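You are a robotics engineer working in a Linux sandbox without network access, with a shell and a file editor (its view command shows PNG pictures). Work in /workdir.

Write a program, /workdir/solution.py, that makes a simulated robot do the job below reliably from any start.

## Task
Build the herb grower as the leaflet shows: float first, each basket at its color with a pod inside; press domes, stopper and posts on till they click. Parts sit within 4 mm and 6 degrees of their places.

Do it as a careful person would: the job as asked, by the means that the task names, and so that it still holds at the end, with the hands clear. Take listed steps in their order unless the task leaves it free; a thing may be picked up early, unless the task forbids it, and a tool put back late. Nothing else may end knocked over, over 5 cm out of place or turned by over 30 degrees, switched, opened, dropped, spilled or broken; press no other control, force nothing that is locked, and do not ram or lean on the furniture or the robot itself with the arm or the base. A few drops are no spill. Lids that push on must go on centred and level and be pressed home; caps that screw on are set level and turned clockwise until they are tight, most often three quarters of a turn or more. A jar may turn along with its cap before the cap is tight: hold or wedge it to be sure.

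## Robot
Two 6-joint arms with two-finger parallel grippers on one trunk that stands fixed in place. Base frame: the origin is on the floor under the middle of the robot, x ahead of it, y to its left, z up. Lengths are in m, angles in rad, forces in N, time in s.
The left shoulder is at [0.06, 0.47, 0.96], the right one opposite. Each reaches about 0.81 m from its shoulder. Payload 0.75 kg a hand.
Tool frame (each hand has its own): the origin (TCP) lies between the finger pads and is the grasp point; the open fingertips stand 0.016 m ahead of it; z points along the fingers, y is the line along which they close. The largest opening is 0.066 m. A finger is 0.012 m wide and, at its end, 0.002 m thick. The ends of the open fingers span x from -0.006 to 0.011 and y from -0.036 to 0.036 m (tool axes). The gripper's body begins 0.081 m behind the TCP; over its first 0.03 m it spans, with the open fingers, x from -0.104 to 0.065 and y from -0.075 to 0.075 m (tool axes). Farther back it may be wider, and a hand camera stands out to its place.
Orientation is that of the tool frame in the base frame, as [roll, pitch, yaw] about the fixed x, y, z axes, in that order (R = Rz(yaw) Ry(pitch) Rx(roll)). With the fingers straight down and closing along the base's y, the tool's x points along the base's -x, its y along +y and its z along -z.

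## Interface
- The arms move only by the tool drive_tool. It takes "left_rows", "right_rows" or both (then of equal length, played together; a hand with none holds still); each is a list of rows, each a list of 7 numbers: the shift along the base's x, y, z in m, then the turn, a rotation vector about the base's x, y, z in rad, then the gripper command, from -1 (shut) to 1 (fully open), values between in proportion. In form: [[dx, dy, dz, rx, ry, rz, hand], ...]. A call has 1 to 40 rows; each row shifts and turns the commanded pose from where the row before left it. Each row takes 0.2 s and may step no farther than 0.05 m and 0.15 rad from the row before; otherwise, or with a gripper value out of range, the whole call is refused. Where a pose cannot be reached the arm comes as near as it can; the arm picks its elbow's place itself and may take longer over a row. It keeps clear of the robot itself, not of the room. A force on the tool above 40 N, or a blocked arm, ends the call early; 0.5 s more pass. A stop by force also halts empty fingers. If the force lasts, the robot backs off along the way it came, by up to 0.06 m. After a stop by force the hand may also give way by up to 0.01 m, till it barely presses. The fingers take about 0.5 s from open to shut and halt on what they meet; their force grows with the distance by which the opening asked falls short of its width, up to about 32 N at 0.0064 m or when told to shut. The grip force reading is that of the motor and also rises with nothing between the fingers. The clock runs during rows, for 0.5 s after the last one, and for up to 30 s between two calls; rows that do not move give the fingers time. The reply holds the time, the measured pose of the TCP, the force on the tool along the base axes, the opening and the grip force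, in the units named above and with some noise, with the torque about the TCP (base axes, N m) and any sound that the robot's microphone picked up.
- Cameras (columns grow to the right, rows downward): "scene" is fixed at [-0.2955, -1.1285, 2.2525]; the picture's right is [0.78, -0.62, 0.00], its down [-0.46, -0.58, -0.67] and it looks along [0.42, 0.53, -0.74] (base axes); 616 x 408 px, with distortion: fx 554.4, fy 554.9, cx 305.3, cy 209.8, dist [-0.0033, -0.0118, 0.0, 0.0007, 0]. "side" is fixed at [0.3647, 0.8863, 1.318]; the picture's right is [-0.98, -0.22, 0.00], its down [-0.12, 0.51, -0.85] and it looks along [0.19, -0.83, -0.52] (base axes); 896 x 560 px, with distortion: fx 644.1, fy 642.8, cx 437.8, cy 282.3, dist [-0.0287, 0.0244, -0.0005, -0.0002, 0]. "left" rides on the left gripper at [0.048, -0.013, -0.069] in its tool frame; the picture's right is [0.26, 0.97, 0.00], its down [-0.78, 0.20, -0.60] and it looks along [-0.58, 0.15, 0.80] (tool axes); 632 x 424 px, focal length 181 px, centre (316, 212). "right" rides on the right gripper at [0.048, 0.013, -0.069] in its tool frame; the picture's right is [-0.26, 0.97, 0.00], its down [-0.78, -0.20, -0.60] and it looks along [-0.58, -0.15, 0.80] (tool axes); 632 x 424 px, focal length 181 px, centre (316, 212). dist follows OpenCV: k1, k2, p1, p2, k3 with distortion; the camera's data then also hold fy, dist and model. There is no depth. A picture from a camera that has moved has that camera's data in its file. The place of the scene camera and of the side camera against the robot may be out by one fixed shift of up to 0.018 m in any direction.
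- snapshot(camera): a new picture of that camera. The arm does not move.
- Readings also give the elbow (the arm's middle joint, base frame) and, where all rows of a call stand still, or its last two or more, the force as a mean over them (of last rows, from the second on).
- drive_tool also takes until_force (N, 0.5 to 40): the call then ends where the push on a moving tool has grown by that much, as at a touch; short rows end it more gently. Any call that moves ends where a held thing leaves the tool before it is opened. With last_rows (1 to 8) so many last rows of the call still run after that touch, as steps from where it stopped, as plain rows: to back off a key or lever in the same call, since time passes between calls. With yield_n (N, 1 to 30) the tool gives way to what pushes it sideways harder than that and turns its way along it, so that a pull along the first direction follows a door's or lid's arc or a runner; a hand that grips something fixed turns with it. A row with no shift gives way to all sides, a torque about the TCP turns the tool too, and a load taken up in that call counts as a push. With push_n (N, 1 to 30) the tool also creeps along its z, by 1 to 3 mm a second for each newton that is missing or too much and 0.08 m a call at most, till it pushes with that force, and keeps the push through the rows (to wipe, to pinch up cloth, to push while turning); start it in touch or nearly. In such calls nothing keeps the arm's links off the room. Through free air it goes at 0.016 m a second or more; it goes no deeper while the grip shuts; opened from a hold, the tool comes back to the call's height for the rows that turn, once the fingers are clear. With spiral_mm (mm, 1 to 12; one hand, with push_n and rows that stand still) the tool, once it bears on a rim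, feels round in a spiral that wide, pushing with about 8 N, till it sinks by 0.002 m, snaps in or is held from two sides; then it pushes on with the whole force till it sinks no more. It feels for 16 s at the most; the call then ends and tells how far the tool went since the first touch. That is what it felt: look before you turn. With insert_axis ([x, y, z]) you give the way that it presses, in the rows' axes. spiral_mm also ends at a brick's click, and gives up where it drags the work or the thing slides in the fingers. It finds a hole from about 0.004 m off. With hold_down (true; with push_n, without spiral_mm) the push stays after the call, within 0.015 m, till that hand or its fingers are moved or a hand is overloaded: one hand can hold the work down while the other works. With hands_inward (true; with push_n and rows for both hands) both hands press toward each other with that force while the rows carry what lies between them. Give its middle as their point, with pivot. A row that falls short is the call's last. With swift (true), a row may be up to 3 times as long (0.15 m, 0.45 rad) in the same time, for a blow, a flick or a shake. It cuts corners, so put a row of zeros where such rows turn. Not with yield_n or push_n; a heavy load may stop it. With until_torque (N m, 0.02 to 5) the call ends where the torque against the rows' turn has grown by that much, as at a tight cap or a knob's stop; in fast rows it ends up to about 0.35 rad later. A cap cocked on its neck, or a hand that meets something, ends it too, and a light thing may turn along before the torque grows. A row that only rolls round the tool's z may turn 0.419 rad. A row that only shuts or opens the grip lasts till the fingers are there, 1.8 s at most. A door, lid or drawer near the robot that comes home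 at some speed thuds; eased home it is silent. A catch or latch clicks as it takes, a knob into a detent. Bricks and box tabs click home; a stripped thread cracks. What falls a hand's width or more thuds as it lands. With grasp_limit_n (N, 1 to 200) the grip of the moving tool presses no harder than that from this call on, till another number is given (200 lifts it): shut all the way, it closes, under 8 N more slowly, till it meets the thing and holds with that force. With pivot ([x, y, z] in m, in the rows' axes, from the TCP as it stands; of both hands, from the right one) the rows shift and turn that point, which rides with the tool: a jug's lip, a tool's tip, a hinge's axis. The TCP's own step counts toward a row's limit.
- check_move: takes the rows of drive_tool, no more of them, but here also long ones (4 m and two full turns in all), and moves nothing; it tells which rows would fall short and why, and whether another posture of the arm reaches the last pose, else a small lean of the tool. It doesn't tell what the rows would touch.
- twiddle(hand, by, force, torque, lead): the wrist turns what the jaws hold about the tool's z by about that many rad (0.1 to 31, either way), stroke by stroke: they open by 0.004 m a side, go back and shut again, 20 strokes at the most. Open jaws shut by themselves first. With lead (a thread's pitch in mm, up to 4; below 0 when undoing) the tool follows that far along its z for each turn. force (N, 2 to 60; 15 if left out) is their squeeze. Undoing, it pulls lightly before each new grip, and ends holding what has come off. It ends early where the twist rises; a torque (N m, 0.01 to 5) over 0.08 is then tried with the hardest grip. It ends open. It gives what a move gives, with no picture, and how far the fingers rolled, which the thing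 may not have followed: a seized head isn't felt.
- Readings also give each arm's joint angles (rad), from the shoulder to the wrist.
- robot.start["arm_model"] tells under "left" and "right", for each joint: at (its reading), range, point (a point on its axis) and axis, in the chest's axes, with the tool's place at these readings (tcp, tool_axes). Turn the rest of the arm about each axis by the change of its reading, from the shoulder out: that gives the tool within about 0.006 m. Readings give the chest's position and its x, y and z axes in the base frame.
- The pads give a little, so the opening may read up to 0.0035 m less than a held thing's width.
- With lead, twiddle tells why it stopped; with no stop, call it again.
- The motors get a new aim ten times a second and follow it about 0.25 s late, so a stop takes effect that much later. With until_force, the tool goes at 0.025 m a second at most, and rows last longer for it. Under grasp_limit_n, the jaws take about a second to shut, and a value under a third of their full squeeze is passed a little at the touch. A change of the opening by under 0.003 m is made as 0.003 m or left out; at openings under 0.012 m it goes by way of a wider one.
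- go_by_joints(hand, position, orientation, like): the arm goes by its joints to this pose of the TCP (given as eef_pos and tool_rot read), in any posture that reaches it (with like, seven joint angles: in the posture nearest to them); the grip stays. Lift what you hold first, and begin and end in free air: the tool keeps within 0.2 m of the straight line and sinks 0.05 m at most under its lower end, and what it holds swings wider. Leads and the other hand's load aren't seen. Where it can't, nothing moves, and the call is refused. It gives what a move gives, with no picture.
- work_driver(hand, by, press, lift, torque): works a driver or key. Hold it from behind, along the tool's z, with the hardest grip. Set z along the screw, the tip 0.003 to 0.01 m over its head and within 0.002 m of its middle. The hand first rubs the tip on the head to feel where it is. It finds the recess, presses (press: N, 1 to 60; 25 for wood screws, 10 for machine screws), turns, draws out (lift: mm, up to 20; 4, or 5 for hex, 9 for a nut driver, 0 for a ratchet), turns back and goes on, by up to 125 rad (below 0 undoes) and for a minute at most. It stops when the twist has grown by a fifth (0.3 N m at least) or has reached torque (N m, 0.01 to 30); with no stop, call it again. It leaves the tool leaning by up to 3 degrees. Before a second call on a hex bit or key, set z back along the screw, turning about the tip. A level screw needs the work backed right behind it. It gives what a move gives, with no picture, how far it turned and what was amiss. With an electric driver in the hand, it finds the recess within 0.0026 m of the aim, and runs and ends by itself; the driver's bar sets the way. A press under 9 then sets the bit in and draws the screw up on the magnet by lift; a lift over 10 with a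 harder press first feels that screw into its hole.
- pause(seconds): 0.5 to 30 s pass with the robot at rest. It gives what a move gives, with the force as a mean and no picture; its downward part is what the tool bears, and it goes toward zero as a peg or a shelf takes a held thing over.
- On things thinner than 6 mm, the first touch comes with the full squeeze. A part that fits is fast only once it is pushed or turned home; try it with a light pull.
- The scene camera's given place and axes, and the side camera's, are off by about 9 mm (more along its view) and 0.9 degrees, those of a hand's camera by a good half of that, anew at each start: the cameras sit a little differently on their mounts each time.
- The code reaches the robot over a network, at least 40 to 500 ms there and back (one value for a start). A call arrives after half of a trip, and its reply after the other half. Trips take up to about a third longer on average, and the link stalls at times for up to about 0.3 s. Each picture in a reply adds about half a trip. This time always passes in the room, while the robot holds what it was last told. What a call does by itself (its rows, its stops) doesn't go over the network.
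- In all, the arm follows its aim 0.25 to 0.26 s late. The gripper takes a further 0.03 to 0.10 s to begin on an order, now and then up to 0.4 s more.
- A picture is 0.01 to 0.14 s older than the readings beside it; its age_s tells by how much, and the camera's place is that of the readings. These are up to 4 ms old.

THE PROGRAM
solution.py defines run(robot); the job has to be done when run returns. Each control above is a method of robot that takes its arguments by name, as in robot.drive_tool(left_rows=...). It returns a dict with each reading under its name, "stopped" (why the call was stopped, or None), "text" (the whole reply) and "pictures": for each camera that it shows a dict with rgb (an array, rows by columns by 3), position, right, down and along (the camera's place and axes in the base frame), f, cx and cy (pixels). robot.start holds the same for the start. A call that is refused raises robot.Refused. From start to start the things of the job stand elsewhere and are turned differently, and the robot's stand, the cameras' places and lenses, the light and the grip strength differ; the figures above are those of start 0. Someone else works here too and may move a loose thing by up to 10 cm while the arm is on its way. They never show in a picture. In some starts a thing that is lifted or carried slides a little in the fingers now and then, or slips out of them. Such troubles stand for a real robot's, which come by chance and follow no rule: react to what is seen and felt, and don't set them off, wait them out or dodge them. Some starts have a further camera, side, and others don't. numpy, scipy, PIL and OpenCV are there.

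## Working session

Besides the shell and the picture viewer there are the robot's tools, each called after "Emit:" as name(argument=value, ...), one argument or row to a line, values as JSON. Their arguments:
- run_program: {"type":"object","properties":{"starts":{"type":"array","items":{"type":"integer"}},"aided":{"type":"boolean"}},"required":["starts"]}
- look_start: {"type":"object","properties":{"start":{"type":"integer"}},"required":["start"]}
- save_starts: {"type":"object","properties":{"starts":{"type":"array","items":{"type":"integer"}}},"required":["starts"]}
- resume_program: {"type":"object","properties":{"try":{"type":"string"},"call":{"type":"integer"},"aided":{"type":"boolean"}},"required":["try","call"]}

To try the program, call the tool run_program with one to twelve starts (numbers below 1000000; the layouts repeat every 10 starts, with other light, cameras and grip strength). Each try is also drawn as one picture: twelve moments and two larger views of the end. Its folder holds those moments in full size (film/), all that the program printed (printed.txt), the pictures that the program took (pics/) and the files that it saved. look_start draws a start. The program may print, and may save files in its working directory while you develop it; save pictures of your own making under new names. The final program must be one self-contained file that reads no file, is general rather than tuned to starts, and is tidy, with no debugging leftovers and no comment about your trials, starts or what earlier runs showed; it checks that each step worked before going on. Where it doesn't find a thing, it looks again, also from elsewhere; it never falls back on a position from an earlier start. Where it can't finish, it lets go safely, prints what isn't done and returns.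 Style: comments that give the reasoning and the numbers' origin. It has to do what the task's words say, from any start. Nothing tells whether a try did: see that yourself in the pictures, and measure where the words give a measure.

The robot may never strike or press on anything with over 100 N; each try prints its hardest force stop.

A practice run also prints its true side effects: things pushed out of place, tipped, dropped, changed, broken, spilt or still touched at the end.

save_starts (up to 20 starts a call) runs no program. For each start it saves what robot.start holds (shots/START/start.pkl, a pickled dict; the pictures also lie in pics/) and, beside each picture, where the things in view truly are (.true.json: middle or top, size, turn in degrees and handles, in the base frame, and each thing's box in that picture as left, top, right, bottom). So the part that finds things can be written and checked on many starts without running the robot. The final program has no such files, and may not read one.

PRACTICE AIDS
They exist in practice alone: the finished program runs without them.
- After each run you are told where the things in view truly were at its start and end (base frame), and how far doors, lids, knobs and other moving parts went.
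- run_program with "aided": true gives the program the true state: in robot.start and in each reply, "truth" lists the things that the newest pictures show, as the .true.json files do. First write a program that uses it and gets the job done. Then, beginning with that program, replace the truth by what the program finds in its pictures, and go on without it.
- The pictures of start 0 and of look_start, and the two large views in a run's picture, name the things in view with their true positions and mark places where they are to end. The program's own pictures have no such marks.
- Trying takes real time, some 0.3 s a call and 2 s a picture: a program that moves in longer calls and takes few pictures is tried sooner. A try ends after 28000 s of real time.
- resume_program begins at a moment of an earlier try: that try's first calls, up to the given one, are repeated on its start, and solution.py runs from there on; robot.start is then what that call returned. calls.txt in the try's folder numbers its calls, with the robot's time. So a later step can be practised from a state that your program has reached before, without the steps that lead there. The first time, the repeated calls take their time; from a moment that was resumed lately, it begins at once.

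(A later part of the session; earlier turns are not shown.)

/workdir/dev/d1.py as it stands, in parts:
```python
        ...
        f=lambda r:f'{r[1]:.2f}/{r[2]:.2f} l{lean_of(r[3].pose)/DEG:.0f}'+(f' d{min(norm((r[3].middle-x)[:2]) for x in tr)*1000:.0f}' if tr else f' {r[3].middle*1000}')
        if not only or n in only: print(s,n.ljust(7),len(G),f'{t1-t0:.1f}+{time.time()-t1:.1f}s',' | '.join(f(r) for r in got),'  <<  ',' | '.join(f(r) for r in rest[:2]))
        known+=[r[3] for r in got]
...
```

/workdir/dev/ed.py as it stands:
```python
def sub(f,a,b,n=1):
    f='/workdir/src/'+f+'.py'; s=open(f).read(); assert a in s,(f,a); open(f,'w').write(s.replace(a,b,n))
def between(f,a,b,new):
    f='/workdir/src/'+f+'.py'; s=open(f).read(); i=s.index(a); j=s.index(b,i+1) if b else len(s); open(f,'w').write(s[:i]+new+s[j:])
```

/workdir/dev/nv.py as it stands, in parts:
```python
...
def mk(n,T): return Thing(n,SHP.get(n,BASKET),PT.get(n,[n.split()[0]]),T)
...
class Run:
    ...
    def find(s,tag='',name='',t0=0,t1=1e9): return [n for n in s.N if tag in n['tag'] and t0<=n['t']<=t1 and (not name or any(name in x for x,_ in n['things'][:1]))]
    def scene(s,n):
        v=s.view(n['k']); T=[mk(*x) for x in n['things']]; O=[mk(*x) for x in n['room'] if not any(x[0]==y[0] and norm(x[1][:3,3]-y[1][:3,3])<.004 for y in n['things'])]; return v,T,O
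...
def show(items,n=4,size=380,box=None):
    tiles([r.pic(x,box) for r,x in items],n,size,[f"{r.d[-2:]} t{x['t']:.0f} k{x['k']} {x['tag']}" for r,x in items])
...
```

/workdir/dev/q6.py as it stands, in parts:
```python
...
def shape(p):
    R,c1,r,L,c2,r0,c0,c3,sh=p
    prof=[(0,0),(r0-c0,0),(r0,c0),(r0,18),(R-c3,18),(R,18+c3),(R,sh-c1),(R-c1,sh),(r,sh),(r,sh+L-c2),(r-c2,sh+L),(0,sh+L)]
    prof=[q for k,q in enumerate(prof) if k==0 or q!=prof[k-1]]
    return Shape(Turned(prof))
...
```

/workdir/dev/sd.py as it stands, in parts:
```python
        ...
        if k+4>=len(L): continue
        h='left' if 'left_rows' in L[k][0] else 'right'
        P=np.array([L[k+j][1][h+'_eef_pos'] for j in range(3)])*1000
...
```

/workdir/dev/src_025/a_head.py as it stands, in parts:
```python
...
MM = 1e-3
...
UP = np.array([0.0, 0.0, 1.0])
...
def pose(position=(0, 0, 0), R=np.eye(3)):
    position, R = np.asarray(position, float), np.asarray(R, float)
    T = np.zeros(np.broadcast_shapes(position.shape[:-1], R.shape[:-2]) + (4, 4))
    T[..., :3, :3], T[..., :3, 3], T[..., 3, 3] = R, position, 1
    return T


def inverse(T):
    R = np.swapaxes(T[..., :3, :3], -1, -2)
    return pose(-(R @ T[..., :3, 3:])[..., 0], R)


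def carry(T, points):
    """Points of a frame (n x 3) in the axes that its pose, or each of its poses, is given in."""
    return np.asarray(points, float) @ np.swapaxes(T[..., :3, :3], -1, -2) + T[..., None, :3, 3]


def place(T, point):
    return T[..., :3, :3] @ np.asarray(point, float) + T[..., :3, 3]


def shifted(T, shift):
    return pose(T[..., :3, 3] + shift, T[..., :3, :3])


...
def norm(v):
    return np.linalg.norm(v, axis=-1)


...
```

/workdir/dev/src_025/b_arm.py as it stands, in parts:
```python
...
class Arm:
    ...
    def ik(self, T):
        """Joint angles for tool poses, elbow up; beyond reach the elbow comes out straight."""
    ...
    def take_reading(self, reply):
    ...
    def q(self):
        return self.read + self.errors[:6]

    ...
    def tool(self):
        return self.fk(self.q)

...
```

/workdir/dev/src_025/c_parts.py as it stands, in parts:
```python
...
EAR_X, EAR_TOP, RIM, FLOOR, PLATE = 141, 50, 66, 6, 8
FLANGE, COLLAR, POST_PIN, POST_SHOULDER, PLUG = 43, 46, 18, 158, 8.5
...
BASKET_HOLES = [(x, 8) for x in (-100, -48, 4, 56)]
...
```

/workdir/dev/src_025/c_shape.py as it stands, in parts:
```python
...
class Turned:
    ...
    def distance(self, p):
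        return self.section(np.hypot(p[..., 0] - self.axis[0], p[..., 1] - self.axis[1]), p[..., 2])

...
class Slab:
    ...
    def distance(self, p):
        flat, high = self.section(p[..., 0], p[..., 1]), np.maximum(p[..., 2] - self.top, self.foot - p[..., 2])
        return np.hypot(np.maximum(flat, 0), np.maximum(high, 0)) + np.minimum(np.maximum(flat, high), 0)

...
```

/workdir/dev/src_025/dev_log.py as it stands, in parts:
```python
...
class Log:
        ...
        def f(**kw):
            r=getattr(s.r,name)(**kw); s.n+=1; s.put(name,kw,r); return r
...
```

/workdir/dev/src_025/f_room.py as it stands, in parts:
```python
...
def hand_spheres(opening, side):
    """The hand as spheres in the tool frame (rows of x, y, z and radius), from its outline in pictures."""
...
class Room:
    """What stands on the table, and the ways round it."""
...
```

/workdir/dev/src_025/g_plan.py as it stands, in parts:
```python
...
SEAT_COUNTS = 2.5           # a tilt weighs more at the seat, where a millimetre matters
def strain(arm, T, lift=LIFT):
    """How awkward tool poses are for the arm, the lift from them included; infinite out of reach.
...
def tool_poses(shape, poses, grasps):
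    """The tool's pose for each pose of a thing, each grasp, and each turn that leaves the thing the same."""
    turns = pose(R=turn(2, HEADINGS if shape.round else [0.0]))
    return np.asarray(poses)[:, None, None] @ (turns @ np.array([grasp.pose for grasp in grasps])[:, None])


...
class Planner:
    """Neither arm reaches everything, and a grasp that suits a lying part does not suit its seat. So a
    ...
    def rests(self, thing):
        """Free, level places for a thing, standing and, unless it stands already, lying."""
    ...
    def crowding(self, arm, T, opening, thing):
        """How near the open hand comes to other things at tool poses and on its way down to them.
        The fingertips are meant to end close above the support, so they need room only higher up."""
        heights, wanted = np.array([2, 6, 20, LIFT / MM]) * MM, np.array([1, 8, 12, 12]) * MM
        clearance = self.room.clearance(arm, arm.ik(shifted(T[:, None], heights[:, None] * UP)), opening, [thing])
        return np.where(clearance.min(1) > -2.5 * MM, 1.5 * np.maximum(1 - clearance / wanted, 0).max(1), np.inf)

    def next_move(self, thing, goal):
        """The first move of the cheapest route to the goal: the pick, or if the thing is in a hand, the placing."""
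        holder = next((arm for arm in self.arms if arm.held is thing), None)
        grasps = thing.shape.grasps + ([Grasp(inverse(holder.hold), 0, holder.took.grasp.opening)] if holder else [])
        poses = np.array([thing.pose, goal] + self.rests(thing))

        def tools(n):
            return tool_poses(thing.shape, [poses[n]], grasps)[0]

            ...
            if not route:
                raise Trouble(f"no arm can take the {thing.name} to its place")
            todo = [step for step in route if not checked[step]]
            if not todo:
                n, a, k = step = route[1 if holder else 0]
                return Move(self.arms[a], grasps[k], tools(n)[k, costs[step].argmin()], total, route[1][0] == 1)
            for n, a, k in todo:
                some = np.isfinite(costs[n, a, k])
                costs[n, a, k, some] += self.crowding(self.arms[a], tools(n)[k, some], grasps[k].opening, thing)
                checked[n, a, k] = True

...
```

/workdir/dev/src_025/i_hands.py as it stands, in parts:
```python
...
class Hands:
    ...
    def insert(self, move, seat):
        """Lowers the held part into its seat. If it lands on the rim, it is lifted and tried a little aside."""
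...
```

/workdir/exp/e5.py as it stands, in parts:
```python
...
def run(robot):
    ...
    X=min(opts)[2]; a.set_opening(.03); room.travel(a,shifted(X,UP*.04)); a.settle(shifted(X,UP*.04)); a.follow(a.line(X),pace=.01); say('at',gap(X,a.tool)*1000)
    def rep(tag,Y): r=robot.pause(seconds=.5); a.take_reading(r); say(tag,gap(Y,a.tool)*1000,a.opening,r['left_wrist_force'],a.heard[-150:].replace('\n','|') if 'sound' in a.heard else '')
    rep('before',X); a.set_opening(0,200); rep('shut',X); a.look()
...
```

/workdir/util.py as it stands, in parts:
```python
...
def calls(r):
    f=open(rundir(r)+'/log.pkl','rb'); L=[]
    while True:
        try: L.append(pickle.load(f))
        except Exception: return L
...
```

```bash
cd /workdir/dev && cat > t452.py <<'EOF'
from nv import *
r=Run('025_start452'); n=r.find('hover','pod',925,932)[0]; v,T,O=r.scene(n)
room=Room(); room.things=T+O; room.table=.74
a=r.arms['left']; a.errors=n['errors']; a.held=None
for k in range(393,402):
    rep=r.L[k][2]; a.take_reading(rep); S=hand_spheres(a.opening,1); P=carry(a.tool,S[:,:3])
    best=sorted([(round(((t.distance(P,1)-S[:,3]).min())*1000,1),t.name,(S[(t.distance(P,1)-S[:,3]).argmin()]*1000).round().tolist()) for t in O])[:3]
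    print(k,(a.tcp*1000).round(),rep['left_wrist_force'],rep['left_ft_torque'],best)
    print('    ',[(x['name'][:8],x['centre'],x['tilt'],x['yaw']) for x in rep['truth'] if x['centre'][1]>-.12 and x['centre'][1]<.2]) if k in(397,398,399) else 0
print(a.tool[:3,:3].round(2)); print(r.L[398][2]['text'][:300]); print(np.array(r.L[398][1]['left_rows'])*1000)
show([(r,x) for x in r.find('','',920,980)][:6],3,600)
EOF
python t452.py
```

```text
393 [565.  -1. 811.] [-4.7, 4.2, 3.3] [0.12, 0.11, 0.02] [(np.float64(15.7), 'deck', [-11.0, 27.0, -30.0, 8.0]), (np.float64(17.1), 'purple basket', [-102.0, -8.0, -115.0, 24.0]), (np.float64(19.4), 'yellow basket', [-80.0, 8.0, -115.0, 24.0])]
394 [565.  -2. 793.] [-7.4, 7.4, 5.5] [-0.04, 0.3, 0.01] [(np.float64(2.8), 'deck', [-13.0, 28.0, -44.0, 10.0]), (np.float64(4.6), 'purple basket', [-80.0, -8.0, -115.0, 24.0]), (np.float64(5.5), 'yellow basket', [-80.0, 8.0, -115.0, 24.0])]
395 [566.  -2. 793.] [21.5, -19.6, -2.3] [0.16, 0.31, 0.05] [(np.float64(1.5), 'deck', [-102.0, -8.0, -115.0, 24.0]), (np.float64(3.5), 'purple basket', [-80.0, -8.0, -115.0, 24.0]), (np.float64(4.6), 'yellow basket', [-80.0, 8.0, -115.0, 24.0])]
396 [566.  -1. 793.] [-17.8, 18.9, 3.4] [-0.26, -0.08, 0.0] [(np.float64(2.7), 'deck', [-102.0, 8.0, -115.0, 24.0]), (np.float64(3.8), 'purple basket', [-80.0, -8.0, -115.0, 24.0]), (np.float64(5.4), 'yellow basket', [-80.0, 8.0, -115.0, 24.0])]
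397 [567.  -2. 797.] [-5.5, 5.9, -1.0] [-0.22, -0.07, -0.05] [(np.float64(6.0), 'purple basket', [-80.0, -8.0, -115.0, 24.0]), (np.float64(6.3), 'deck', [-102.0, 8.0, -115.0, 24.0]), (np.float64(7.2), 'yellow basket', [-80.0, 8.0, -115.0, 24.0])]
     [('stonewar', [0.467, 0.032, 0.773], 0, -109.0), ('level fl', [0.455, -0.072, 0.79], 0, 173.0), ('planting', [0.467, 0.031, 0.807], 0, -109.0), ('green se', [0.507, 0.124, 0.801], 0, -6.0), ('peat pod', [0.568, -0.008, 0.763], 0, 72.0), ('purple s', [0.49, 0.075, 0.801], 0, -15.0), ('yellow s', [0.473, 0.024, 0.801], 0, -56.0), ('red seed', [0.457, -0.024, 0.801], 0, -86.0)]
398 [567.  -1. 794.] [1.2, -0.9, 3.1] [-0.25, -0.07, 0.01] [(np.float64(3.4), 'deck', [-102.0, -8.0, -115.0, 24.0]), (np.float64(4.3), 'purple basket', [-80.0, -8.0, -115.0, 24.0]), (np.float64(5.6), 'yellow basket', [-80.0, 8.0, -115.0, 24.0])]
     [('stonewar', [0.464, 0.033, 0.773], 0, -110.0), ('level fl', [0.447, -0.071, 0.791], 5, -180.0), ('planting', [0.462, 0.033, 0.811], 2, -112.0), ('green se', [0.506, 0.122, 0.804], 4, -16.0), ('peat pod', [0.568, -0.008, 0.763], 0, 72.0), ('purple s', [0.489, 0.075, 0.806], 2, -32.0), ('yellow s', [0.467, 0.027, 0.804], 2, -70.0), ('red seed', [0.42, -0.003, 0.882], 46, -136.0)]
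399 [567.  -0. 793.] [11.3, -11.1, -4.7] [0.13, 0.27, 0.0] [(np.float64(3.0), 'deck', [-102.0, -8.0, -115.0, 24.0]), (np.float64(3.9), 'purple basket', [-80.0, -8.0, -115.0, 24.0]), (np.float64(5.4), 'yellow basket', [-80.0, 8.0, -115.0, 24.0])]
     [('stonewar', [0.464, 0.033, 0.773], 0, -110.0), ('level fl', [0.448, -0.071, 0.791], 5, -180.0), ('planting', [0.462, 0.033, 0.811], 2, -112.0), ('green se', [0.507, 0.123, 0.803], 2, -16.0), ('peat pod', [0.568, -0.008, 0.763], 0, 72.0), ('purple s', [0.487, 0.074, 0.804], 2, -33.0), ('yellow s', [0.469, 0.027, 0.804], 2, -69.0), ('red seed', [0.221, -0.03, 0.063], 77, -42.0)]
400 [567.  -2. 794.] [-18.1, 18.1, 3.0] [-0.08, -0.23, -0.05] [(np.float64(4.0), 'deck', [-102.0, -8.0, -115.0, 24.0]), (np.float64(4.2), 'purple basket', [-80.0, -8.0, -115.0, 24.0]), (np.float64(5.4), 'yellow basket', [-80.0, 8.0, -115.0, 24.0])]
401 [567.  -2. 798.] [-5.7, 6.1, -1.1] [-0.08, 0.0, 0.03] [(np.float64(6.9), 'purple basket', [-80.0, -8.0, -115.0, 24.0]), (np.float64(7.8), 'yellow basket', [-80.0, 8.0, -115.0, 24.0]), (np.float64(8.0), 'deck', [-102.0, 8.0, -115.0, 24.0])]
[[ 0.8 -0.5  0.4]
 [-0.4 -0.9 -0.2]
 [ 0.5  0.  -0.9]]
time_s: 939.9
left_eef_pos: [0.5671, 0.0037, 0.7919]
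left_tool_rot: [3.109, -0.501, -0.518]
left_wrist_force: [1.2, -0.9, 3.1]
left_ft_torque: [-0.25, -0.07, 0.01]
left_grip_width: 0.0344
left_grip_force: 0.0
left_joint angles: [0.768, 1.168, 0.0, 0.59, -0.112, 0.89, -2.852]
left_elbow: [0.2751, 0.2
[[ -2.9   2.  -14.   14.4  18.2  -2.3  75.8]
 [ -0.8   0.3  -2.6   1.5   4.3  -0.5  75.8]
 [  0.    0.    0.   -0.    0.   -0.   75.8]]
```

View /workdir/v/a.png

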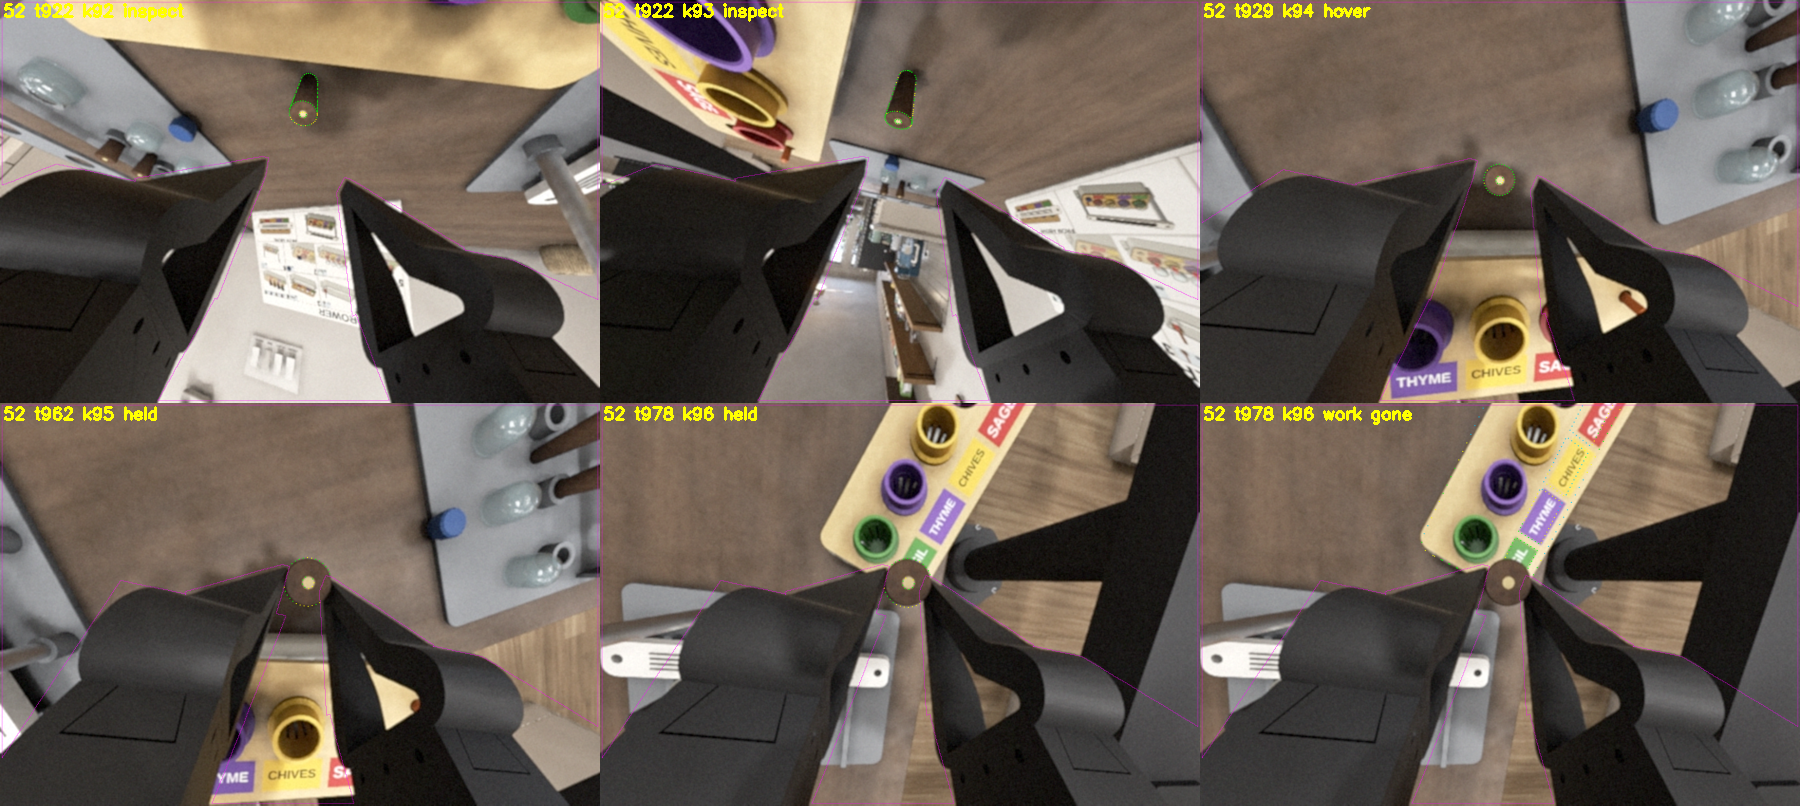

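```bash
cd /workdir/dev && grep -l "is not in its place" ../runs/0[12]*/out.txt; cat > body.py <<'EOF'
# body clearance to the work at each shut / set down
from nv import *
import re,glob
def go(run):
    r=Run(run); out=[]; t=0; calls=[]
    for nm,kw,rep in r.L:
        t=rep.get('time_s',t); calls.append((t,nm,kw,rep))
    for l in open(r.d+'/out.txt'):
        m=re.match(r'(\d+) (shut|set down|short|pushed) ',l)
        if not m: continue
        t=int(m[1]); c=[c for c in calls if abs(c[0]-t)<=.51 and c[1]=='drive_tool']
        N=[n for n in r.N if n['t']<=t]
        if not c or not N: continue
        n=N[-1]; a=r.arms['left' if 'left_rows' in c[-1][2] else 'right']; a.held=None; a.take_reading(c[-1][3])
        O=[mk(*x) for x in n['room']]; tr=[o for o in O if o.name=='trough'][0]
        name=n['things'][0][0] if n['things'] else ''
        if name in('trough','deck','lamp bar','post','float'): continue
        W=[o for o in O if (np.abs(place(inverse(tr.pose),o.middle)[:2])<[.15,.055]).all() and not any(norm(o.middle-mk(*x).middle)<.004 for x in n['things'][:1])]
        S=hand_spheres(a.opening,a.side); S=S[S[:,2]<-.025]; P=carry(a.tool,S[:,:3])
        d=[((o.distance(P,1)-S[:,3]).min()*1000,o.name,S[(o.distance(P,1)-S[:,3]).argmin(),2]*1000) for o in W]
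        out.append((min(d),m[2],name,t,a.q[2]))
    return out
R=[]
for d in sorted(glob.glob('/workdir/runs/02[345]_*')):
    try: R+=[(d[-3:],*x) for x in go(d)]
    except Exception as e: print(d,e)
print(len(R))
for kind in('shut','set down','short','pushed'):
    v=np.array([x[1][0] for x in R if x[2]==kind]); print(kind,len(v),[(b,int((v<b).sum())) for b in(3,5,8,12,16)])
for x in sorted(R,key=lambda x:x[1][0])[:30]: print(x[0],round(x[1][0],1),x[1][1],round(x[1][2]),x[2],x[3],x[4],round(x[5],2))
EOF
python body.py
```

```text
../runs/013_start79/out.txt
../runs/016_start206/out.txt
../runs/018_start323/out.txt
../runs/018_start324/out.txt
../runs/021_start389/out.txt
../runs/022_start401/out.txt
../runs/025_start452/out.txt
1868
shut 896 [(3, 8), (5, 21), (8, 73), (12, 139), (16, 208)]
set down 418 [(3, 0), (5, 1), (8, 5), (12, 42), (16, 90)]
short 543 [(3, 0), (5, 4), (8, 11), (12, 22), (16, 55)]
pushed 11 [(3, 0), (5, 0), (8, 0), (12, 0), (16, 0)]
452 1.2 deck -44 shut pod 959 0.59
430 1.4 deck -80 shut yellow basket 810 1.06
441 1.5 deck -30 shut pod 935 0.84
421 1.7 deck -30 shut pod 1116 0.87
401 1.8 deck -49 shut pod 1068 0.83
421 2.3 deck -30 shut pod 1244 0.84
421 2.3 deck -30 shut pod 1372 0.85
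431 2.7 deck -80 shut dome 1954 0.9
410 3.1 deck -80 shut yellow basket 799 0.82
442 3.1 deck -30 shut green basket 678 0.61
451 3.3 dome -115 shut dome 1571 0.83
419 3.3 deck -30 shut pod 989 0.74
459 3.3 deck -30 shut pod 1047 0.72
431 3.6 dome -30 short stopper 2126 0.88
410 3.8 dome -30 short stopper 1917 0.98
412 3.8 purple basket -115 shut pod 979 0.6
411 3.9 deck -80 shut dome 1663 0.79
441 4.0 dome -30 short stopper 1857 0.89
439 4.1 deck -30 shut pod 1109 0.74
450 4.5 deck -80 shut yellow basket 832 0.73
417 4.5 dome -30 short stopper 2086 1.36
451 4.7 trough -44 shut dome 1446 0.84
459 4.8 deck -30 shut pod 1178 0.71
441 4.8 deck -80 shut dome 1611 0.75
412 4.9 deck -49 set down pod 776 0.72
419 4.9 deck -30 shut pod 1264 0.73
432 5.0 purple basket -30 short dome 1154 0.72
459 5.1 deck -61 shut dome 1797 0.57
411 5.2 deck -80 shut dome 1782 0.79
431 5.2 deck -30 shut pod 1111 1.04
```

```bash
cd /workdir && cat > /tmp/e3.py <<'EOF'
import sys; sys.path.insert(0,'dev')
from ed import *
sub('g_plan','''    def next_move(self, thing, goal):''','''    def threat(self, arm, T, opening, thing):
        """How near the hand comes to the work at tool poses. The deck and the baskets lie loose, so a
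        knock would undo them; and near the end of its reach the hand dips by 5 mm."""
        others = [other for other in self.room.things if other is thing or other not in self.room.work]
        clearance = self.room.clearance(arm, arm.ik(shifted(T, -5 * MM * UP)), opening, others, table=False)
        return 2 * np.maximum(1 - clearance / (8 * MM), 0)

    def next_move(self, thing, goal):''')
sub('g_plan','''                costs[n, a, k, some] += self.crowding(self.arms[a], tools(n)[k, some], grasps[k].opening, thing)
''','''                hand = self.arms[a], tools(n)[k, some], grasps[k].opening, thing
                costs[n, a, k, some] += self.crowding(*hand) + (self.threat(*hand) if n != 1 else 0)
''')
EOF
python /tmp/e3.py && cd dev && cat > threat.py <<'EOF'
from nv import *
import nv,re,glob
thr=Planner.threat
def test(s,t):
    r=Run(glob.glob(f'/workdir/runs/02[345]_start{s}')[-1]); lines=[l for l in open(r.d+'/out.txt') if '=====' in l and int(l.split()[0])<t]
    t0=int(lines[-1].split()[0]); seat=lines[-1].split('===== ')[1].strip()
    n=r.find('hover','',t0,t)[0]; v,T,O=r.scene(n)
    room=Room(); room.things=T+O; room.table=np.mean([t.pose[2,3] for t in room.things if 'tray' in t.name]); tr=[o for o in O if o.name=='trough'][0]
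    room.work=[o for o in O if (np.abs(place(inverse(tr.pose),o.middle)[:2])<[.15,.055]).all()]
    arms=[r.arms['left'],r.arms['right']]; [setattr(a,'held',None) for a in arms]; P=Planner(room,arms); th=T[0]
    if ' the ' in seat: goal=pose(place([t for t in O if t.name==seat.split(' the ')[1]][0].pose,np.array((0,0,29 if 'pod' in seat else COLLAR))*MM))
    else: goal=pose(place([t for t in O if t.name=='deck'][0].pose,np.array((*BASKET_HOLES[['green','purple','yellow','red'].index(seat.split()[0])],PLATE-FLANGE))*MM))
    print(s,seat)
    for on in (0,1):
        Planner.threat=thr if on else lambda *a:0; got=[]
        def ch(c,f=globals().setdefault('_ch',cheapest)):
            o=f(c); got.append((o,c)); return o
        nv.cheapest=ch; t1=time.time()
        try: m=P.next_move(th,goal)
        except Trouble as e: print(e); continue
        poses=[th.pose,goal]+P.rests(th); out=[]
        for n,a,k in got[-1][0][0]:
            g=th.shape.grasps[k]; TT=tool_poses(th.shape,[poses[n]],[g])[0,0]; c=strain(arms[a],TT); ok=np.isfinite(c); TT=TT[ok]; c=c[ok]*(SEAT_COUNTS if n==1 else 1)+P.crowding(arms[a],TT,g.opening,th)+(P.threat(arms[a],TT,g.opening,th) if n!=1 else 0); T1=TT[c.argmin()]
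            cl=room.clearance(arms[a],arms[a].ik(T1),g.opening,[o for o in room.things if o not in room.work],table=False)
            out.append(f"{'LR'[a]}{(poses[n][:2,3]*1000).round().astype(int)} t{np.degrees(np.arccos(-T1[2,2])):.0f} e{arms[a].ik(T1)[2]:.2f} c{cl*1000:.0f}")
        print('   ',on,round(m.cost,2),f'{time.time()-t1:.1f}s',' | '.join(out))
for s,t in [(452,959),(430,810),(441,935),(421,1116),(401,1068),(431,1954),(442,678),(451,1571),(419,989),(459,1047),(412,979),(411,1663)]: test(s,t)
EOF
python threat.py
```

```text
452 pod in the green basket
    0 7.38 1.3s R[ 539 -356] t30 e1.19 c333 | R[570  -8] t30 e0.73 c3 | L[570  -8] t30 e0.58 c-1 | L[511 126] t30 e1.45 c6
    1 7.74 1.8s R[ 539 -356] t50 e0.96 c322 | R[511 126] t50 e0.73 c4
430 yellow basket
no arm can take the yellow basket to its place
no arm can take the yellow basket to its place
441 pod in the green basket
    0 2.72 0.3s R[ 415 -270] t10 e2.00 c196 | R[426  24] t10 e0.73 c12 | L[426  24] t0 e0.83 c4 | L[377 107] t0 e1.46 c6
    1 2.4 0.4s R[ 415 -270] t10 e2.00 c196 | R[426  -8] t10 e1.03 c20 | L[426  -8] t10 e0.92 c21 | L[377 107] t10 e1.59 c6
421 pod in the green basket
    0 2.72 0.4s R[ 415 -271] t10 e2.00 c197 | R[426  24] t10 e0.74 c12 | L[426  24] t0 e0.84 c4 | L[380 109] t0 e1.46 c6
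    1 2.39 0.4s R[ 415 -271] t10 e2.00 c197 | R[426  -8] t10 e1.04 c20 | L[426  -8] t10 e0.93 c21 | L[380 109] t10 e1.59 c6
401 pod in the purple basket
    0 3.68 0.4s R[ 498 -291] t0 e1.55 c300 | R[426 -88] t0 e1.22 c13 | L[426 -88] t20 e0.60 c6 | L[490 135] t20 e1.43 c6
    1 4.86 0.6s R[ 498 -291] t0 e1.55 c300 | R[ 426 -104] t0 e1.30 c22 | L[ 426 -104] t30 e0.71 c10 | L[490 135] t30 e1.57 c6
431 dome on the red basket
    0 3.62 0.4s R[ 688 -209] t30 e0.83 c366 | R[410 -24] t30 e1.47 c10 | L[410 -24] t10 e0.88 c4 | L[531 120] t10 e1.01 c6
    1 3.8 0.5s R[ 688 -209] t30 e0.83 c366 | R[426 -24] t30 e1.50 c18 | L[426 -24] t10 e0.78 c9 | L[531 120] t10 e1.01 c6
442 green basket
    0 7.03 0.6s R[ 663 -395] t35 e1.05 c374 | R[586  -8] t35 e0.79 c6 | L[586  -8] t40 e0.77 c2 | L[490 408] t40 e1.08 c388 | L[490 408] t10 e1.89 c266 | L[521 123] t10 e1.05 c5
    1 8.12 1.2s R[ 663 -395] t50 e1.16 c338 | R[521 123] t50 e0.63 c5
451 dome on the purple basket
    0 2.47 0.3s R[ 537 -209] t10 e1.35 c285 | R[410   8] t10 e0.97 c15 | L[410   8] t0 e0.82 c7 | L[428 109] t0 e1.29 c5
    1 2.65 0.5s R[ 537 -209] t10 e1.35 c285 | R[426   8] t10 e0.93 c8 | L[426   8] t0 e0.70 c9 | L[428 109] t0 e1.29 c5
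419 pod in the purple basket
    0 3.09 0.4s R[ 529 -286] t0 e1.38 c326 | R[442 -24] t0 e0.72 c6 | L[442 -24] t10 e0.66 c5 | L[437  85] t10 e1.02 c6
    1 2.82 0.5s R[ 529 -286] t0 e1.38 c326 | R[426 -40] t0 e0.96 c12 | L[426 -40] t10 e0.65 c12 | L[437  85] t10 e1.28 c6
459 pod in the purple basket
    0 3.03 0.4s R[ 529 -285] t10 e1.57 c291 | R[442 -24] t10 e1.01 c9 | L[442 -24] t10 e0.65 c5 | L[435  85] t10 e1.03 c6
    1 2.87 0.5s R[ 529 -285] t0 e1.38 c326 | R[426 -40] t0 e0.96 c12 | L[426 -40] t10 e0.64 c12 | L[435  85] t10 e1.29 c6
412 pod in the green basket
    0 7.07 1.1s R[ 539 -357] t30 e1.19 c332 | R[570  -8] t30 e0.72 c3 | L[570  -8] t30 e0.59 c-1 | L[506 130] t30 e1.49 c6
    1 7.74 2.2s R[ 539 -357] t50 e0.97 c321 | R[506 130] t50 e0.71 c5
411 dome on the green basket
    0 2.47 0.3s R[ 460 -210] t10 e1.72 c218 | R[410   8] t10 e0.97 c15 | L[410   8] t0 e0.81 c9 | L[375 105] t0 e1.48 c5
    1 2.5 0.3s R[ 460 -210] t10 e1.72 c218 | R[410   8] t10 e0.97 c15 | L[410   8] t0 e0.81 c9 | L[375 105] t0 e1.48 c5
```

```bash
cd /workdir && for r in 018_start323 018_start324 021_start389 022_start401; do echo == $r; grep -B4 "is not in its place" runs/$r/out.txt | grep -v "^\S* *\[" | cut -c1-130 | head -8; grep -c "is not in its place" runs/$r/out.txt; done; echo; awk '$1>=215 && $1<=600' runs/025_start453/out.txt | grep -v "^\S* *\[" | grep -v " down \| confirm dome\| confirm pod\|confirm stopper" | cut -c1-170 | awk '$1<300 || $1>505'
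```

```text
== 018_start323
1536 in hand dome 0 0.67 0.17 first 0.67 0.17 [ 0.2 -0.1  0.1] [1.  0.2 0.2] w 41.1
1536 confirm deck 0.66 1 [2.9 2.  2.2] [ 0. -0. -0.]
1536 confirm green basket 0.44 0.66 [-1.1 -1.2  0.1] [-0.  -0.   0.6]
1536 TROUBLE the green basket is not in its place
--
1540 in hand dome 0 0.72 0.28 first 0.72 0.28 [0.3 0.  0.1] [1.1 0.2 0.2] w 41.1
1540 confirm deck 0.58 1 [3.7 2.5 3. ] [-0.   0.   0.1]
1540 confirm green basket 0.45 0.32 [-0.9 -0.6 -0. ] [-0. -0.  0.]
5
== 018_start324
2205 in hand post 2 1.84 0.85 -4.43 [-0.  -9.4  0. ] w 13.4
2205 confirm deck 0.72 1 [ 2.2 -0.7  0.1] [ 2.6 -3.9  0.8]
2205 confirm trough 0.35 1 [ 0.   0.3 -0. ] [ 2.   1.  -0.6]
2205 TROUBLE the trough is not in its place
--
2216 in hand post 2 1.53 0.72 2.85 [-0.4 -9.6 -0. ] w 13.4
2216 confirm deck 0.65 1 [ 0.9  1.  -0. ] [ 0.3 -1.8  0.4]
2216 confirm trough 0.37 1 [-0.2 -0.4 -0. ] [ 0.6 -1.3 -0.4]
8
== 021_start389
2018 in hand post 2 1.91 0.93 6.08 [-0.1 -0.6  0.1] w 13.3
2018 confirm deck hidden
2018 confirm trough 0.48 1 [1.4 0.3 0. ] [ 0.  -0.   0.7]
2018 TROUBLE the trough is not in its place
1
== 022_start401
1349 in hand pod 0 0.63 0.73 first 0.63 0.73 [-0.6  0.4 -0.8] [0.2 0.4 0. ] w 23.9
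1349 confirm deck 0.9 1 [-0.1  0.5  1. ] [-0.2  0.2 -0. ]
1349 confirm green basket 0.32 0.0 [-0.1 -0.5 -0.4] [-9.7 -2.3 -0.1]
1349 TROUBLE the green basket is not in its place
--
1365 in hand pod 0 0.63 0.76 first 0.63 0.76 [-0.5  0.4 -0.8] [0.2 0.6 0. ] w 23.9
1365 confirm deck 0.9 1 [-0.5  0.6  1.3] [ 1.1 -0.8 -0. ]
1365 confirm green basket 0.34 0.0 [-0.2 -0.8 -0.5] [-11.   -2.4  -0.3]
8

219 locate deck 0.9 0.61 lean 0.25 [523.9 534.9 761.1] [0.1 0.1 0.2]
219 pick deck left 1.06
226 confirm deck 0.9 1 [ 0.3 -0.1  0.2] [0. 0. 0.]
235 shut deck 17.0 18.5 30.4 [-1.1  0.7  0.5  0.4  6.5  1. ]
237 in hand deck 0 0.92 0.35 first 0.92 0.35 [ 0.7  0.8 -1.7] [ 0.  -0.3  0.1] w 17.0
237 picked deck askew False False -1.5 0.92
237 place deck left True 0.8
240    ! 96 stopped in row 6 (left hand): the held thing left the tool; the commanded pose is now the measured one
240 TROUBLE the left arm was stopped on its way (stopped in row 6 (left hand): the held thing left the tool; the commanded pose is now the measured one)
250 locate deck 0.9 0.52 lean 4.11 [525.4 551.4 764.2] [-1.2 17.3 22. ]
250 pick deck left 1.08
256 confirm deck 0.93 1 [ 0.3 -0.1  0.1] [-0.3  0.1 -0.1]
270 shut deck 17.0 18.5 29.7 [-0.6  0.8 -1.1  5.4 -0.9 -0.8]
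272 in hand deck 0 0.94 0.28 first 0.94 0.28 [ 0.3  0.2 -1.1] [-0.1 -0.5 -0. ] w 17.0
272 picked deck askew False False -1.5 0.94
272 place deck left True 0.8
287 in hand deck 0 0.93 0.3 first 0.93 0.3 [ 0.1  0.  -0. ] [ 0.   0.1 -0. ] w 17.0
287 confirm trough 0.72 1 [-0.7 -0.3 -0.1] [-0. -0.  0.]
291 above (0, 0) [-0.6  0.2 33.1  0.8  2.8  2.9] tilt 0.2
293 lower 22.0 21.95 [-0.5  0.2 21.8  6.4  6.2 -5. ] [-3.9, 2.6, 1.8]
294 lower 13.67 14.33 [ 0.6 -0.7 14.3  1.2  0.   4.2] [0.7, 0.4, 3.8]
296 lower 5.33 7.2 [ 0.5 -0.8  7.  -1.6 -4.1 -2.9] [3.4, -0.8, 3.8]
297 lower -3.0 1.47 [ 0.8 -0.6  1.2 -2.7 -5.7  0. ] [-3.6, 2.3, 7.8]
507 locate red basket 0.8 0.76 lean 1.4 [380.3  24.7 767.9] [ 0.3 -1.   1.7]
507 pick red basket left 0.8
515 confirm red basket 0.87 0.75 [-0.1  0.1  0. ] [ 0.   0.  -1.1]
528    ! 231 stopped in row 2 (left hand): the force on the tool passed its limit at 40 N (the readings are from after the stop); the commanded pose is now the measured o
528 shut red basket 34.0 34.8 10.8 [ 0.2 -0.   0.3  1.9 -2.1  1.3]
530 in hand red basket 0 0.75 0.79 first 0.75 0.79 [-1.   0.2 -0.8] [ 0.5 -1.2  0.4] w 34.0
530 picked red basket askew False False -0.8 0.75
530 place red basket left True 0.8
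536 in hand red basket 0 0.8 0.64 first 0.8 0.64 [-1.   0.2 -1. ] [ 0.3 -2.9  0.2] w 34.0
536 confirm deck 0.92 1 [ 0.1 -0.2  0.1] [-0.  -0.1 -0.1]
540 above (0, 0) [-0.2 -0.  48.3  3.5  1.2  1.4] tilt 2.81
542 lower 37.0 35.94 [-0.3  0.6 35.9  3.8  2.3 -0.2] [0.4, 0.6, 4.4]
543 lower 29.0 28.96 [-0.7  0.6 29.   2.3  1.  -1.1] [0.6, -1.5, 3.6]
544 lower 21.0 19.97 [-0.3  0.6 20.   2.1  1.3 -0.1] [-0.9, -1.2, 4.1]
546 lower 13.0 12.67 [-0.1  0.5 12.7  3.9  3.7 -1. ] [1.0, -0.3, 5.1]
547 lower 5.0 3.7 [ 0.3  0.5  3.7  2.3  2.5 -0.9] [1.1, -1.4, 4.0]
548 lower -3.0 0.32 [ 0.8  0.2  0.3 -0.1 -2.3 -0.5] [-1.6, 1.1, 9.8]
548 short 0.32 [ 0.8  0.2  0.3 -0.1 -2.3 -0.5]
560 confirm deck 0.95 1 [ 0.1  0.3 -0.5] [-0.   0.2  0.2]
560 confirm red basket 0.92 0.81 [ 0.3  1.2 -0. ] [ 0.3 -0.2 -2.2]
560 seated? red basket [0.2 1.  0.4] 0.31 [-0.2 -0.1]
560 ===== green basket
577 locate green basket 0.86 0.86 lean 0.42 [ 585.5 -254.   780.2] [ 0.4 -0.1  0.6]
577 confirm yellow basket 0.9 0.86 [-0.8 -0.5  1.6] [ 0.   0.  -2.3]
577 pick green basket right 1.9
586 confirm green basket 0.87 0.65 [-0.1  0.5  0. ] [ 0.   0.  -1.4]
598 TROUBLE the fingers did not close well on the green basket
```

```bash
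cd /workdir && awk '$1>=515 && $1<=529' runs/025_start453/out.txt | cut -c1-170; awk '$1>=586 && $1<=640' runs/025_start453/out.txt | grep -v "^\S* *\[" | cut -c1-130;  awk '$1>=1880 && $1<=1990' runs/025_start453/out.txt | grep -v "^\S* *\[" | cut -c1-130; python - <<'EOF'
import sys; sys.path.insert(0,'/workdir'); import util, numpy as np
np.set_printoptions(precision=1,suppress=True,linewidth=200)
L=util.calls('/workdir/runs/025_start453')
for k in range(227,233):
    nm,kw,rep=L[k]; print(k,list(kw),rep.get('left_eef_pos'),rep.get('left_joint angles'),rep.get('left_wrist_force'),rep.get('left_grip_width')); print(np.array(kw.get('left_rows',[[0]]))*1000)
EOF
```

```text
515 confirm red basket 0.87 0.75 [-0.1  0.1  0. ] [ 0.   0.  -1.1]
515   [62] hover
521 down [ 0.7 -1.   2.2 -1.9 -3.6 -1.4] tilt 0.0
523 down [-1.4  1.3 -4.   4.6  1.  -1.4] tilt 0.0
526 down [ 0.4 -1.   1.1 -3.  -2.1  1.3] tilt 0.0
528    ! 231 stopped in row 2 (left hand): the force on the tool passed its limit at 40 N (the readings are from after the stop); the commanded pose is now the measured o
528 shut red basket 34.0 34.8 10.8 [ 0.2 -0.   0.3  1.9 -2.1  1.3]
586 confirm green basket 0.87 0.65 [-0.1  0.5  0. ] [ 0.   0.  -1.4]
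592 down [-2.3 -1.9 -2.9 -6.5  0.9 -2.5] tilt 0.0
594 down [-4.8 -2.9 -6.9 -9.2  7.4 -2.6] tilt 0.0
598 TROUBLE the fingers did not close well on the green basket
605 locate green basket 0.88 0.77 lean 0.19 [ 585.1 -253.6  780.3] [-0.3 -0.1 -0. ]
605 confirm yellow basket 0.89 0.75 [-0.3  0.1  0.1] [ 0.   0.  -1.4]
605 confirm pod 0.78 0.64 [-0.3 -1.  -0.2] [ 0.   0.  -0.4]
605 confirm pod 0.82 0.72 [-0.2  0.   0.2] [ 0.   0.  -0.2]
605 pick green basket right 1.9
614 confirm green basket 0.83 0.68 [0.4 0.  0. ] [ 0.   0.  -1.2]
620 down [0.2 1.4 0.3 3.6 1.8 0.8] tilt 0.0
622 shut green basket 34.0 34.8 10.2 [-0.5  0.7  0.1  2.8  3.6  0.7]
625 in hand green basket 0 0.84 0.6 first 0.84 0.6 [-0.1 -0.1  0.1] [0.1 0.3 0.2] w 34.0
625 picked green basket askew False False -0.8 0.84
625 place green basket right False 1.84
1881 confirm stopper 0.9 0.88 [ 0.   0.1 -0. ] [ 0.   0.  -0.4]
1888 down [ 0.6 -2.3  2.3 -3.2 -2.1 -1.4] tilt 20.0
1891 down [-0.5  0.2 -0.2  7.5  3.8 -4.6] tilt 20.0
1893 shut stopper 28.3 29.4 30.0 [-0.5  0.1 -0.1  7.5  3.8 -4.6]
1895 in hand stopper 0 0.75 0.89 first 0.75 0.89 [-0.3  0.1 -0.2] [-0.2 -0.1  0.2] w 28.3
1895 picked stopper askew False False -1.1 0.75
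1895 place stopper left True 1.53
1903 in hand stopper 0 0.77 0.91 first 0.77 0.91 [-0.3  0.1 -0.2] [ 0.1 -0.1  0.1] w 28.3
1903 confirm deck 0.58 1 [-2.1 -1.5  1.3] [ 0.4 -0.3 -0. ]
1907 above (0, 0) [ 0.  -0.7 14.6  1.9  2.  -1.3] tilt 20.41
1908 lower 2.5 7.37 [-0.4 -0.8  7.4  0.6 -5.1 -7. ] [-1.8, 1.0, 11.7]
1910 lower 2.5 7.27 [-0.  -1.1  7.3 -0.3 -5.5 -6.3] [-2.5, 1.1, 13.3]
1911 press 4.8 [  0.4   0.5  -0.3 -12.2   9.3  12.7] [-1.7, 6.3, 11.6] 28.3
1913 press 9.6 [  1.3   1.5  -1.2 -28.2  19.8  37.1] [4.7, -3.4, 21.2] 28.3
1917 press 14.4 [  2.7   3.6  -4.6 -41.7  31.1  69.3] [2.6, 5.3, 19.5] 28.3
1919 short 2.3 [  2.8   2.4   2.4 -42.8  27.9  62.7]
1927 confirm deck 0.87 1 [0.7 1.2 0.1] [ 0.  -0.1  0. ]
1931 lower 3.0 9.58 [  1.7  -2.1   9.6 -13.4 -11.5   4.6] [2.6, -3.5, 15.6]
1933 lower 3.0 9.47 [  1.6  -2.    9.5 -12.  -10.1   4.6] [5.9, -5.6, 13.0]
1933 pushed stopper [  1.6  -2.    9.5 -12.  -10.1   4.6]
1934 TROUBLE the stopper does not click
1941 confirm deck 0.88 1 [ 0.6  0.  -1.2] [-0.3  0.1 -0. ]
1941 locate stopper 0.92 0.83 lean 16.15 [396.4 115.8 820.7] [0.5 0.1 3.9]
1941 seated? stopper [-0.1  0.1  4.7] 16.15 [-6.1 -5.5]
1941 pick stopper left 1.0
1950 confirm stopper 0.91 0.8 [-0.1  0.1  0. ] [-1.6  2.3  0. ]
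1957 down [ 0.8  0.8 -1.5 -0.7 -1.1  6.4] tilt 18.94
1959 down [-0.3 -0.1  0.3 -0.3  2.8 -1.4] tilt 18.94
1961 shut stopper 28.5 29.4 29.7 [-0.4  0.1  0.1  0.9  4.4 -1.4]
1963 in hand stopper 0 0.83 0.8 first 0.83 0.8 [-0.3  0.  -0.4] [-0.1 -0.  -0. ] w 28.5
1963 picked stopper askew True True -0.9 0.83
1963 place stopper left False 1.63
1976 in hand stopper 0 0.76 0.91 first 0.76 0.91 [-0.   0.1 -0.1] [-0.1 -0.   0. ] w 28.5
1980 lower 3.0 3.19 [-0.6  0.6  3.2  3.9  3.3 -5.6] [-5.4, 6.5, 8.1]
1981 lower -2.5 2.85 [ 0.7 -1.1  2.8 -6.6 -4.3 -3.5] [-1.2, 2.0, 13.8]
1981 set down [ 0.7 -1.1  2.8 -6.6 -4.3 -3.5] [378.   24.  737.2]
1986 confirm stopper 0.84 0.9 [2.2 1.4 0.1] [-0.  -0.  -0.6]
1986 pick stopper left 1.23
227 ['left_rows'] [0.3806, 0.0263, 0.8098] [0.949, 0.869, 0.0, 1.038, -0.012, 1.25, -1.995] [0.2, 0.5, -6.4] 0.046
[[  3.2  -3.7  12.5 -15.8 -16.2  -1.9 387.9]
 [  0.    0.    0.    0.    0.    0.  387.9]]
228 ['left_rows'] [0.3802, 0.0265, 0.8097] [0.949, 0.867, 0.0, 1.04, -0.01, 1.251, -1.995] [-4.3, 6.5, -2.0] 0.046
[[ -0.8   1.4  -6.7  11.1  10.4   1.4 387.9]
 [  0.    0.    0.   -0.   -0.    0.  387.9]
 [  0.    0.    0.    0.    0.   -0.  387.9]
 [  0.    0.    0.    0.    0.    0.  387.9]]
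229 ['left_rows'] [0.3787, 0.0286, 0.8042] [0.949, 0.869, 0.0, 1.056, -0.012, 1.239, -1.997] [-4.0, 5.9, 3.1] 0.046
[[ -4.8   3.9 -14.5  21.8  13.4  -4.  387.9]
 [ -0.1   0.1  -0.4   0.4   0.1  -0.1 387.9]
 [  0.    0.    0.    0.    0.    0.  387.9]]
230 ['left_rows'] [0.3784, 0.0288, 0.8047] [0.949, 0.869, 0.0, 1.054, -0.012, 1.243, -1.997] [-4.5, 7.0, -2.5] 0.046
[[  3.1  -1.9   9.2 -16.5  -9.2   2.  387.9]
 [  0.    0.    0.    0.    0.    0.  387.9]
 [  0.    0.    0.   -0.   -0.   -0.  387.9]
 [  0.    0.    0.   -0.    0.   -0.  387.9]]
231 ['left_rows', 'grasp_limit_n'] [0.3786, 0.0278, 0.8055] [0.949, 0.869, 0.0, 1.054, -0.009, 1.239, -1.998] [-8.3, 10.5, 0.4] 0.034
[[    0.      0.      0.      0.      0.      0.    387.9]
 [    0.      0.      0.      0.      0.      0.  -1000. ]
 [    0.      0.      0.      0.      0.      0.  -1000. ]
 [    0.      0.      0.      0.      0.      0.  -1000. ]]
232 ['left_rows'] [0.3791, 0.0295, 0.8571] [0.948, 0.799, 0.0, 1.007, -0.01, 1.358, -1.998] [2.1, -3.9, -6.2] 0.034
[[    2.1    -2.9    16.    -16.9   -12.2     0.1 -1000. ]
 [   -0.3     0.5    11.      0.1    -0.1     0.3 -1000. ]
 [   -0.4     0.5    12.      0.1    -0.1     0.3 -1000. ]
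 [   -0.4     0.5    12.      0.1    -0.1     0.3 -1000. ]
 [   -0.3     0.5    10.3     0.     -0.      0.3 -1000. ]
 [   -0.1     0.2     4.6     0.     -0.      0.1 -1000. ]
 [   -0.      0.      0.1     0.     -0.      0.  -1000. ]
 [    0.      0.      0.      0.      0.      0.  -1000. ]]
```

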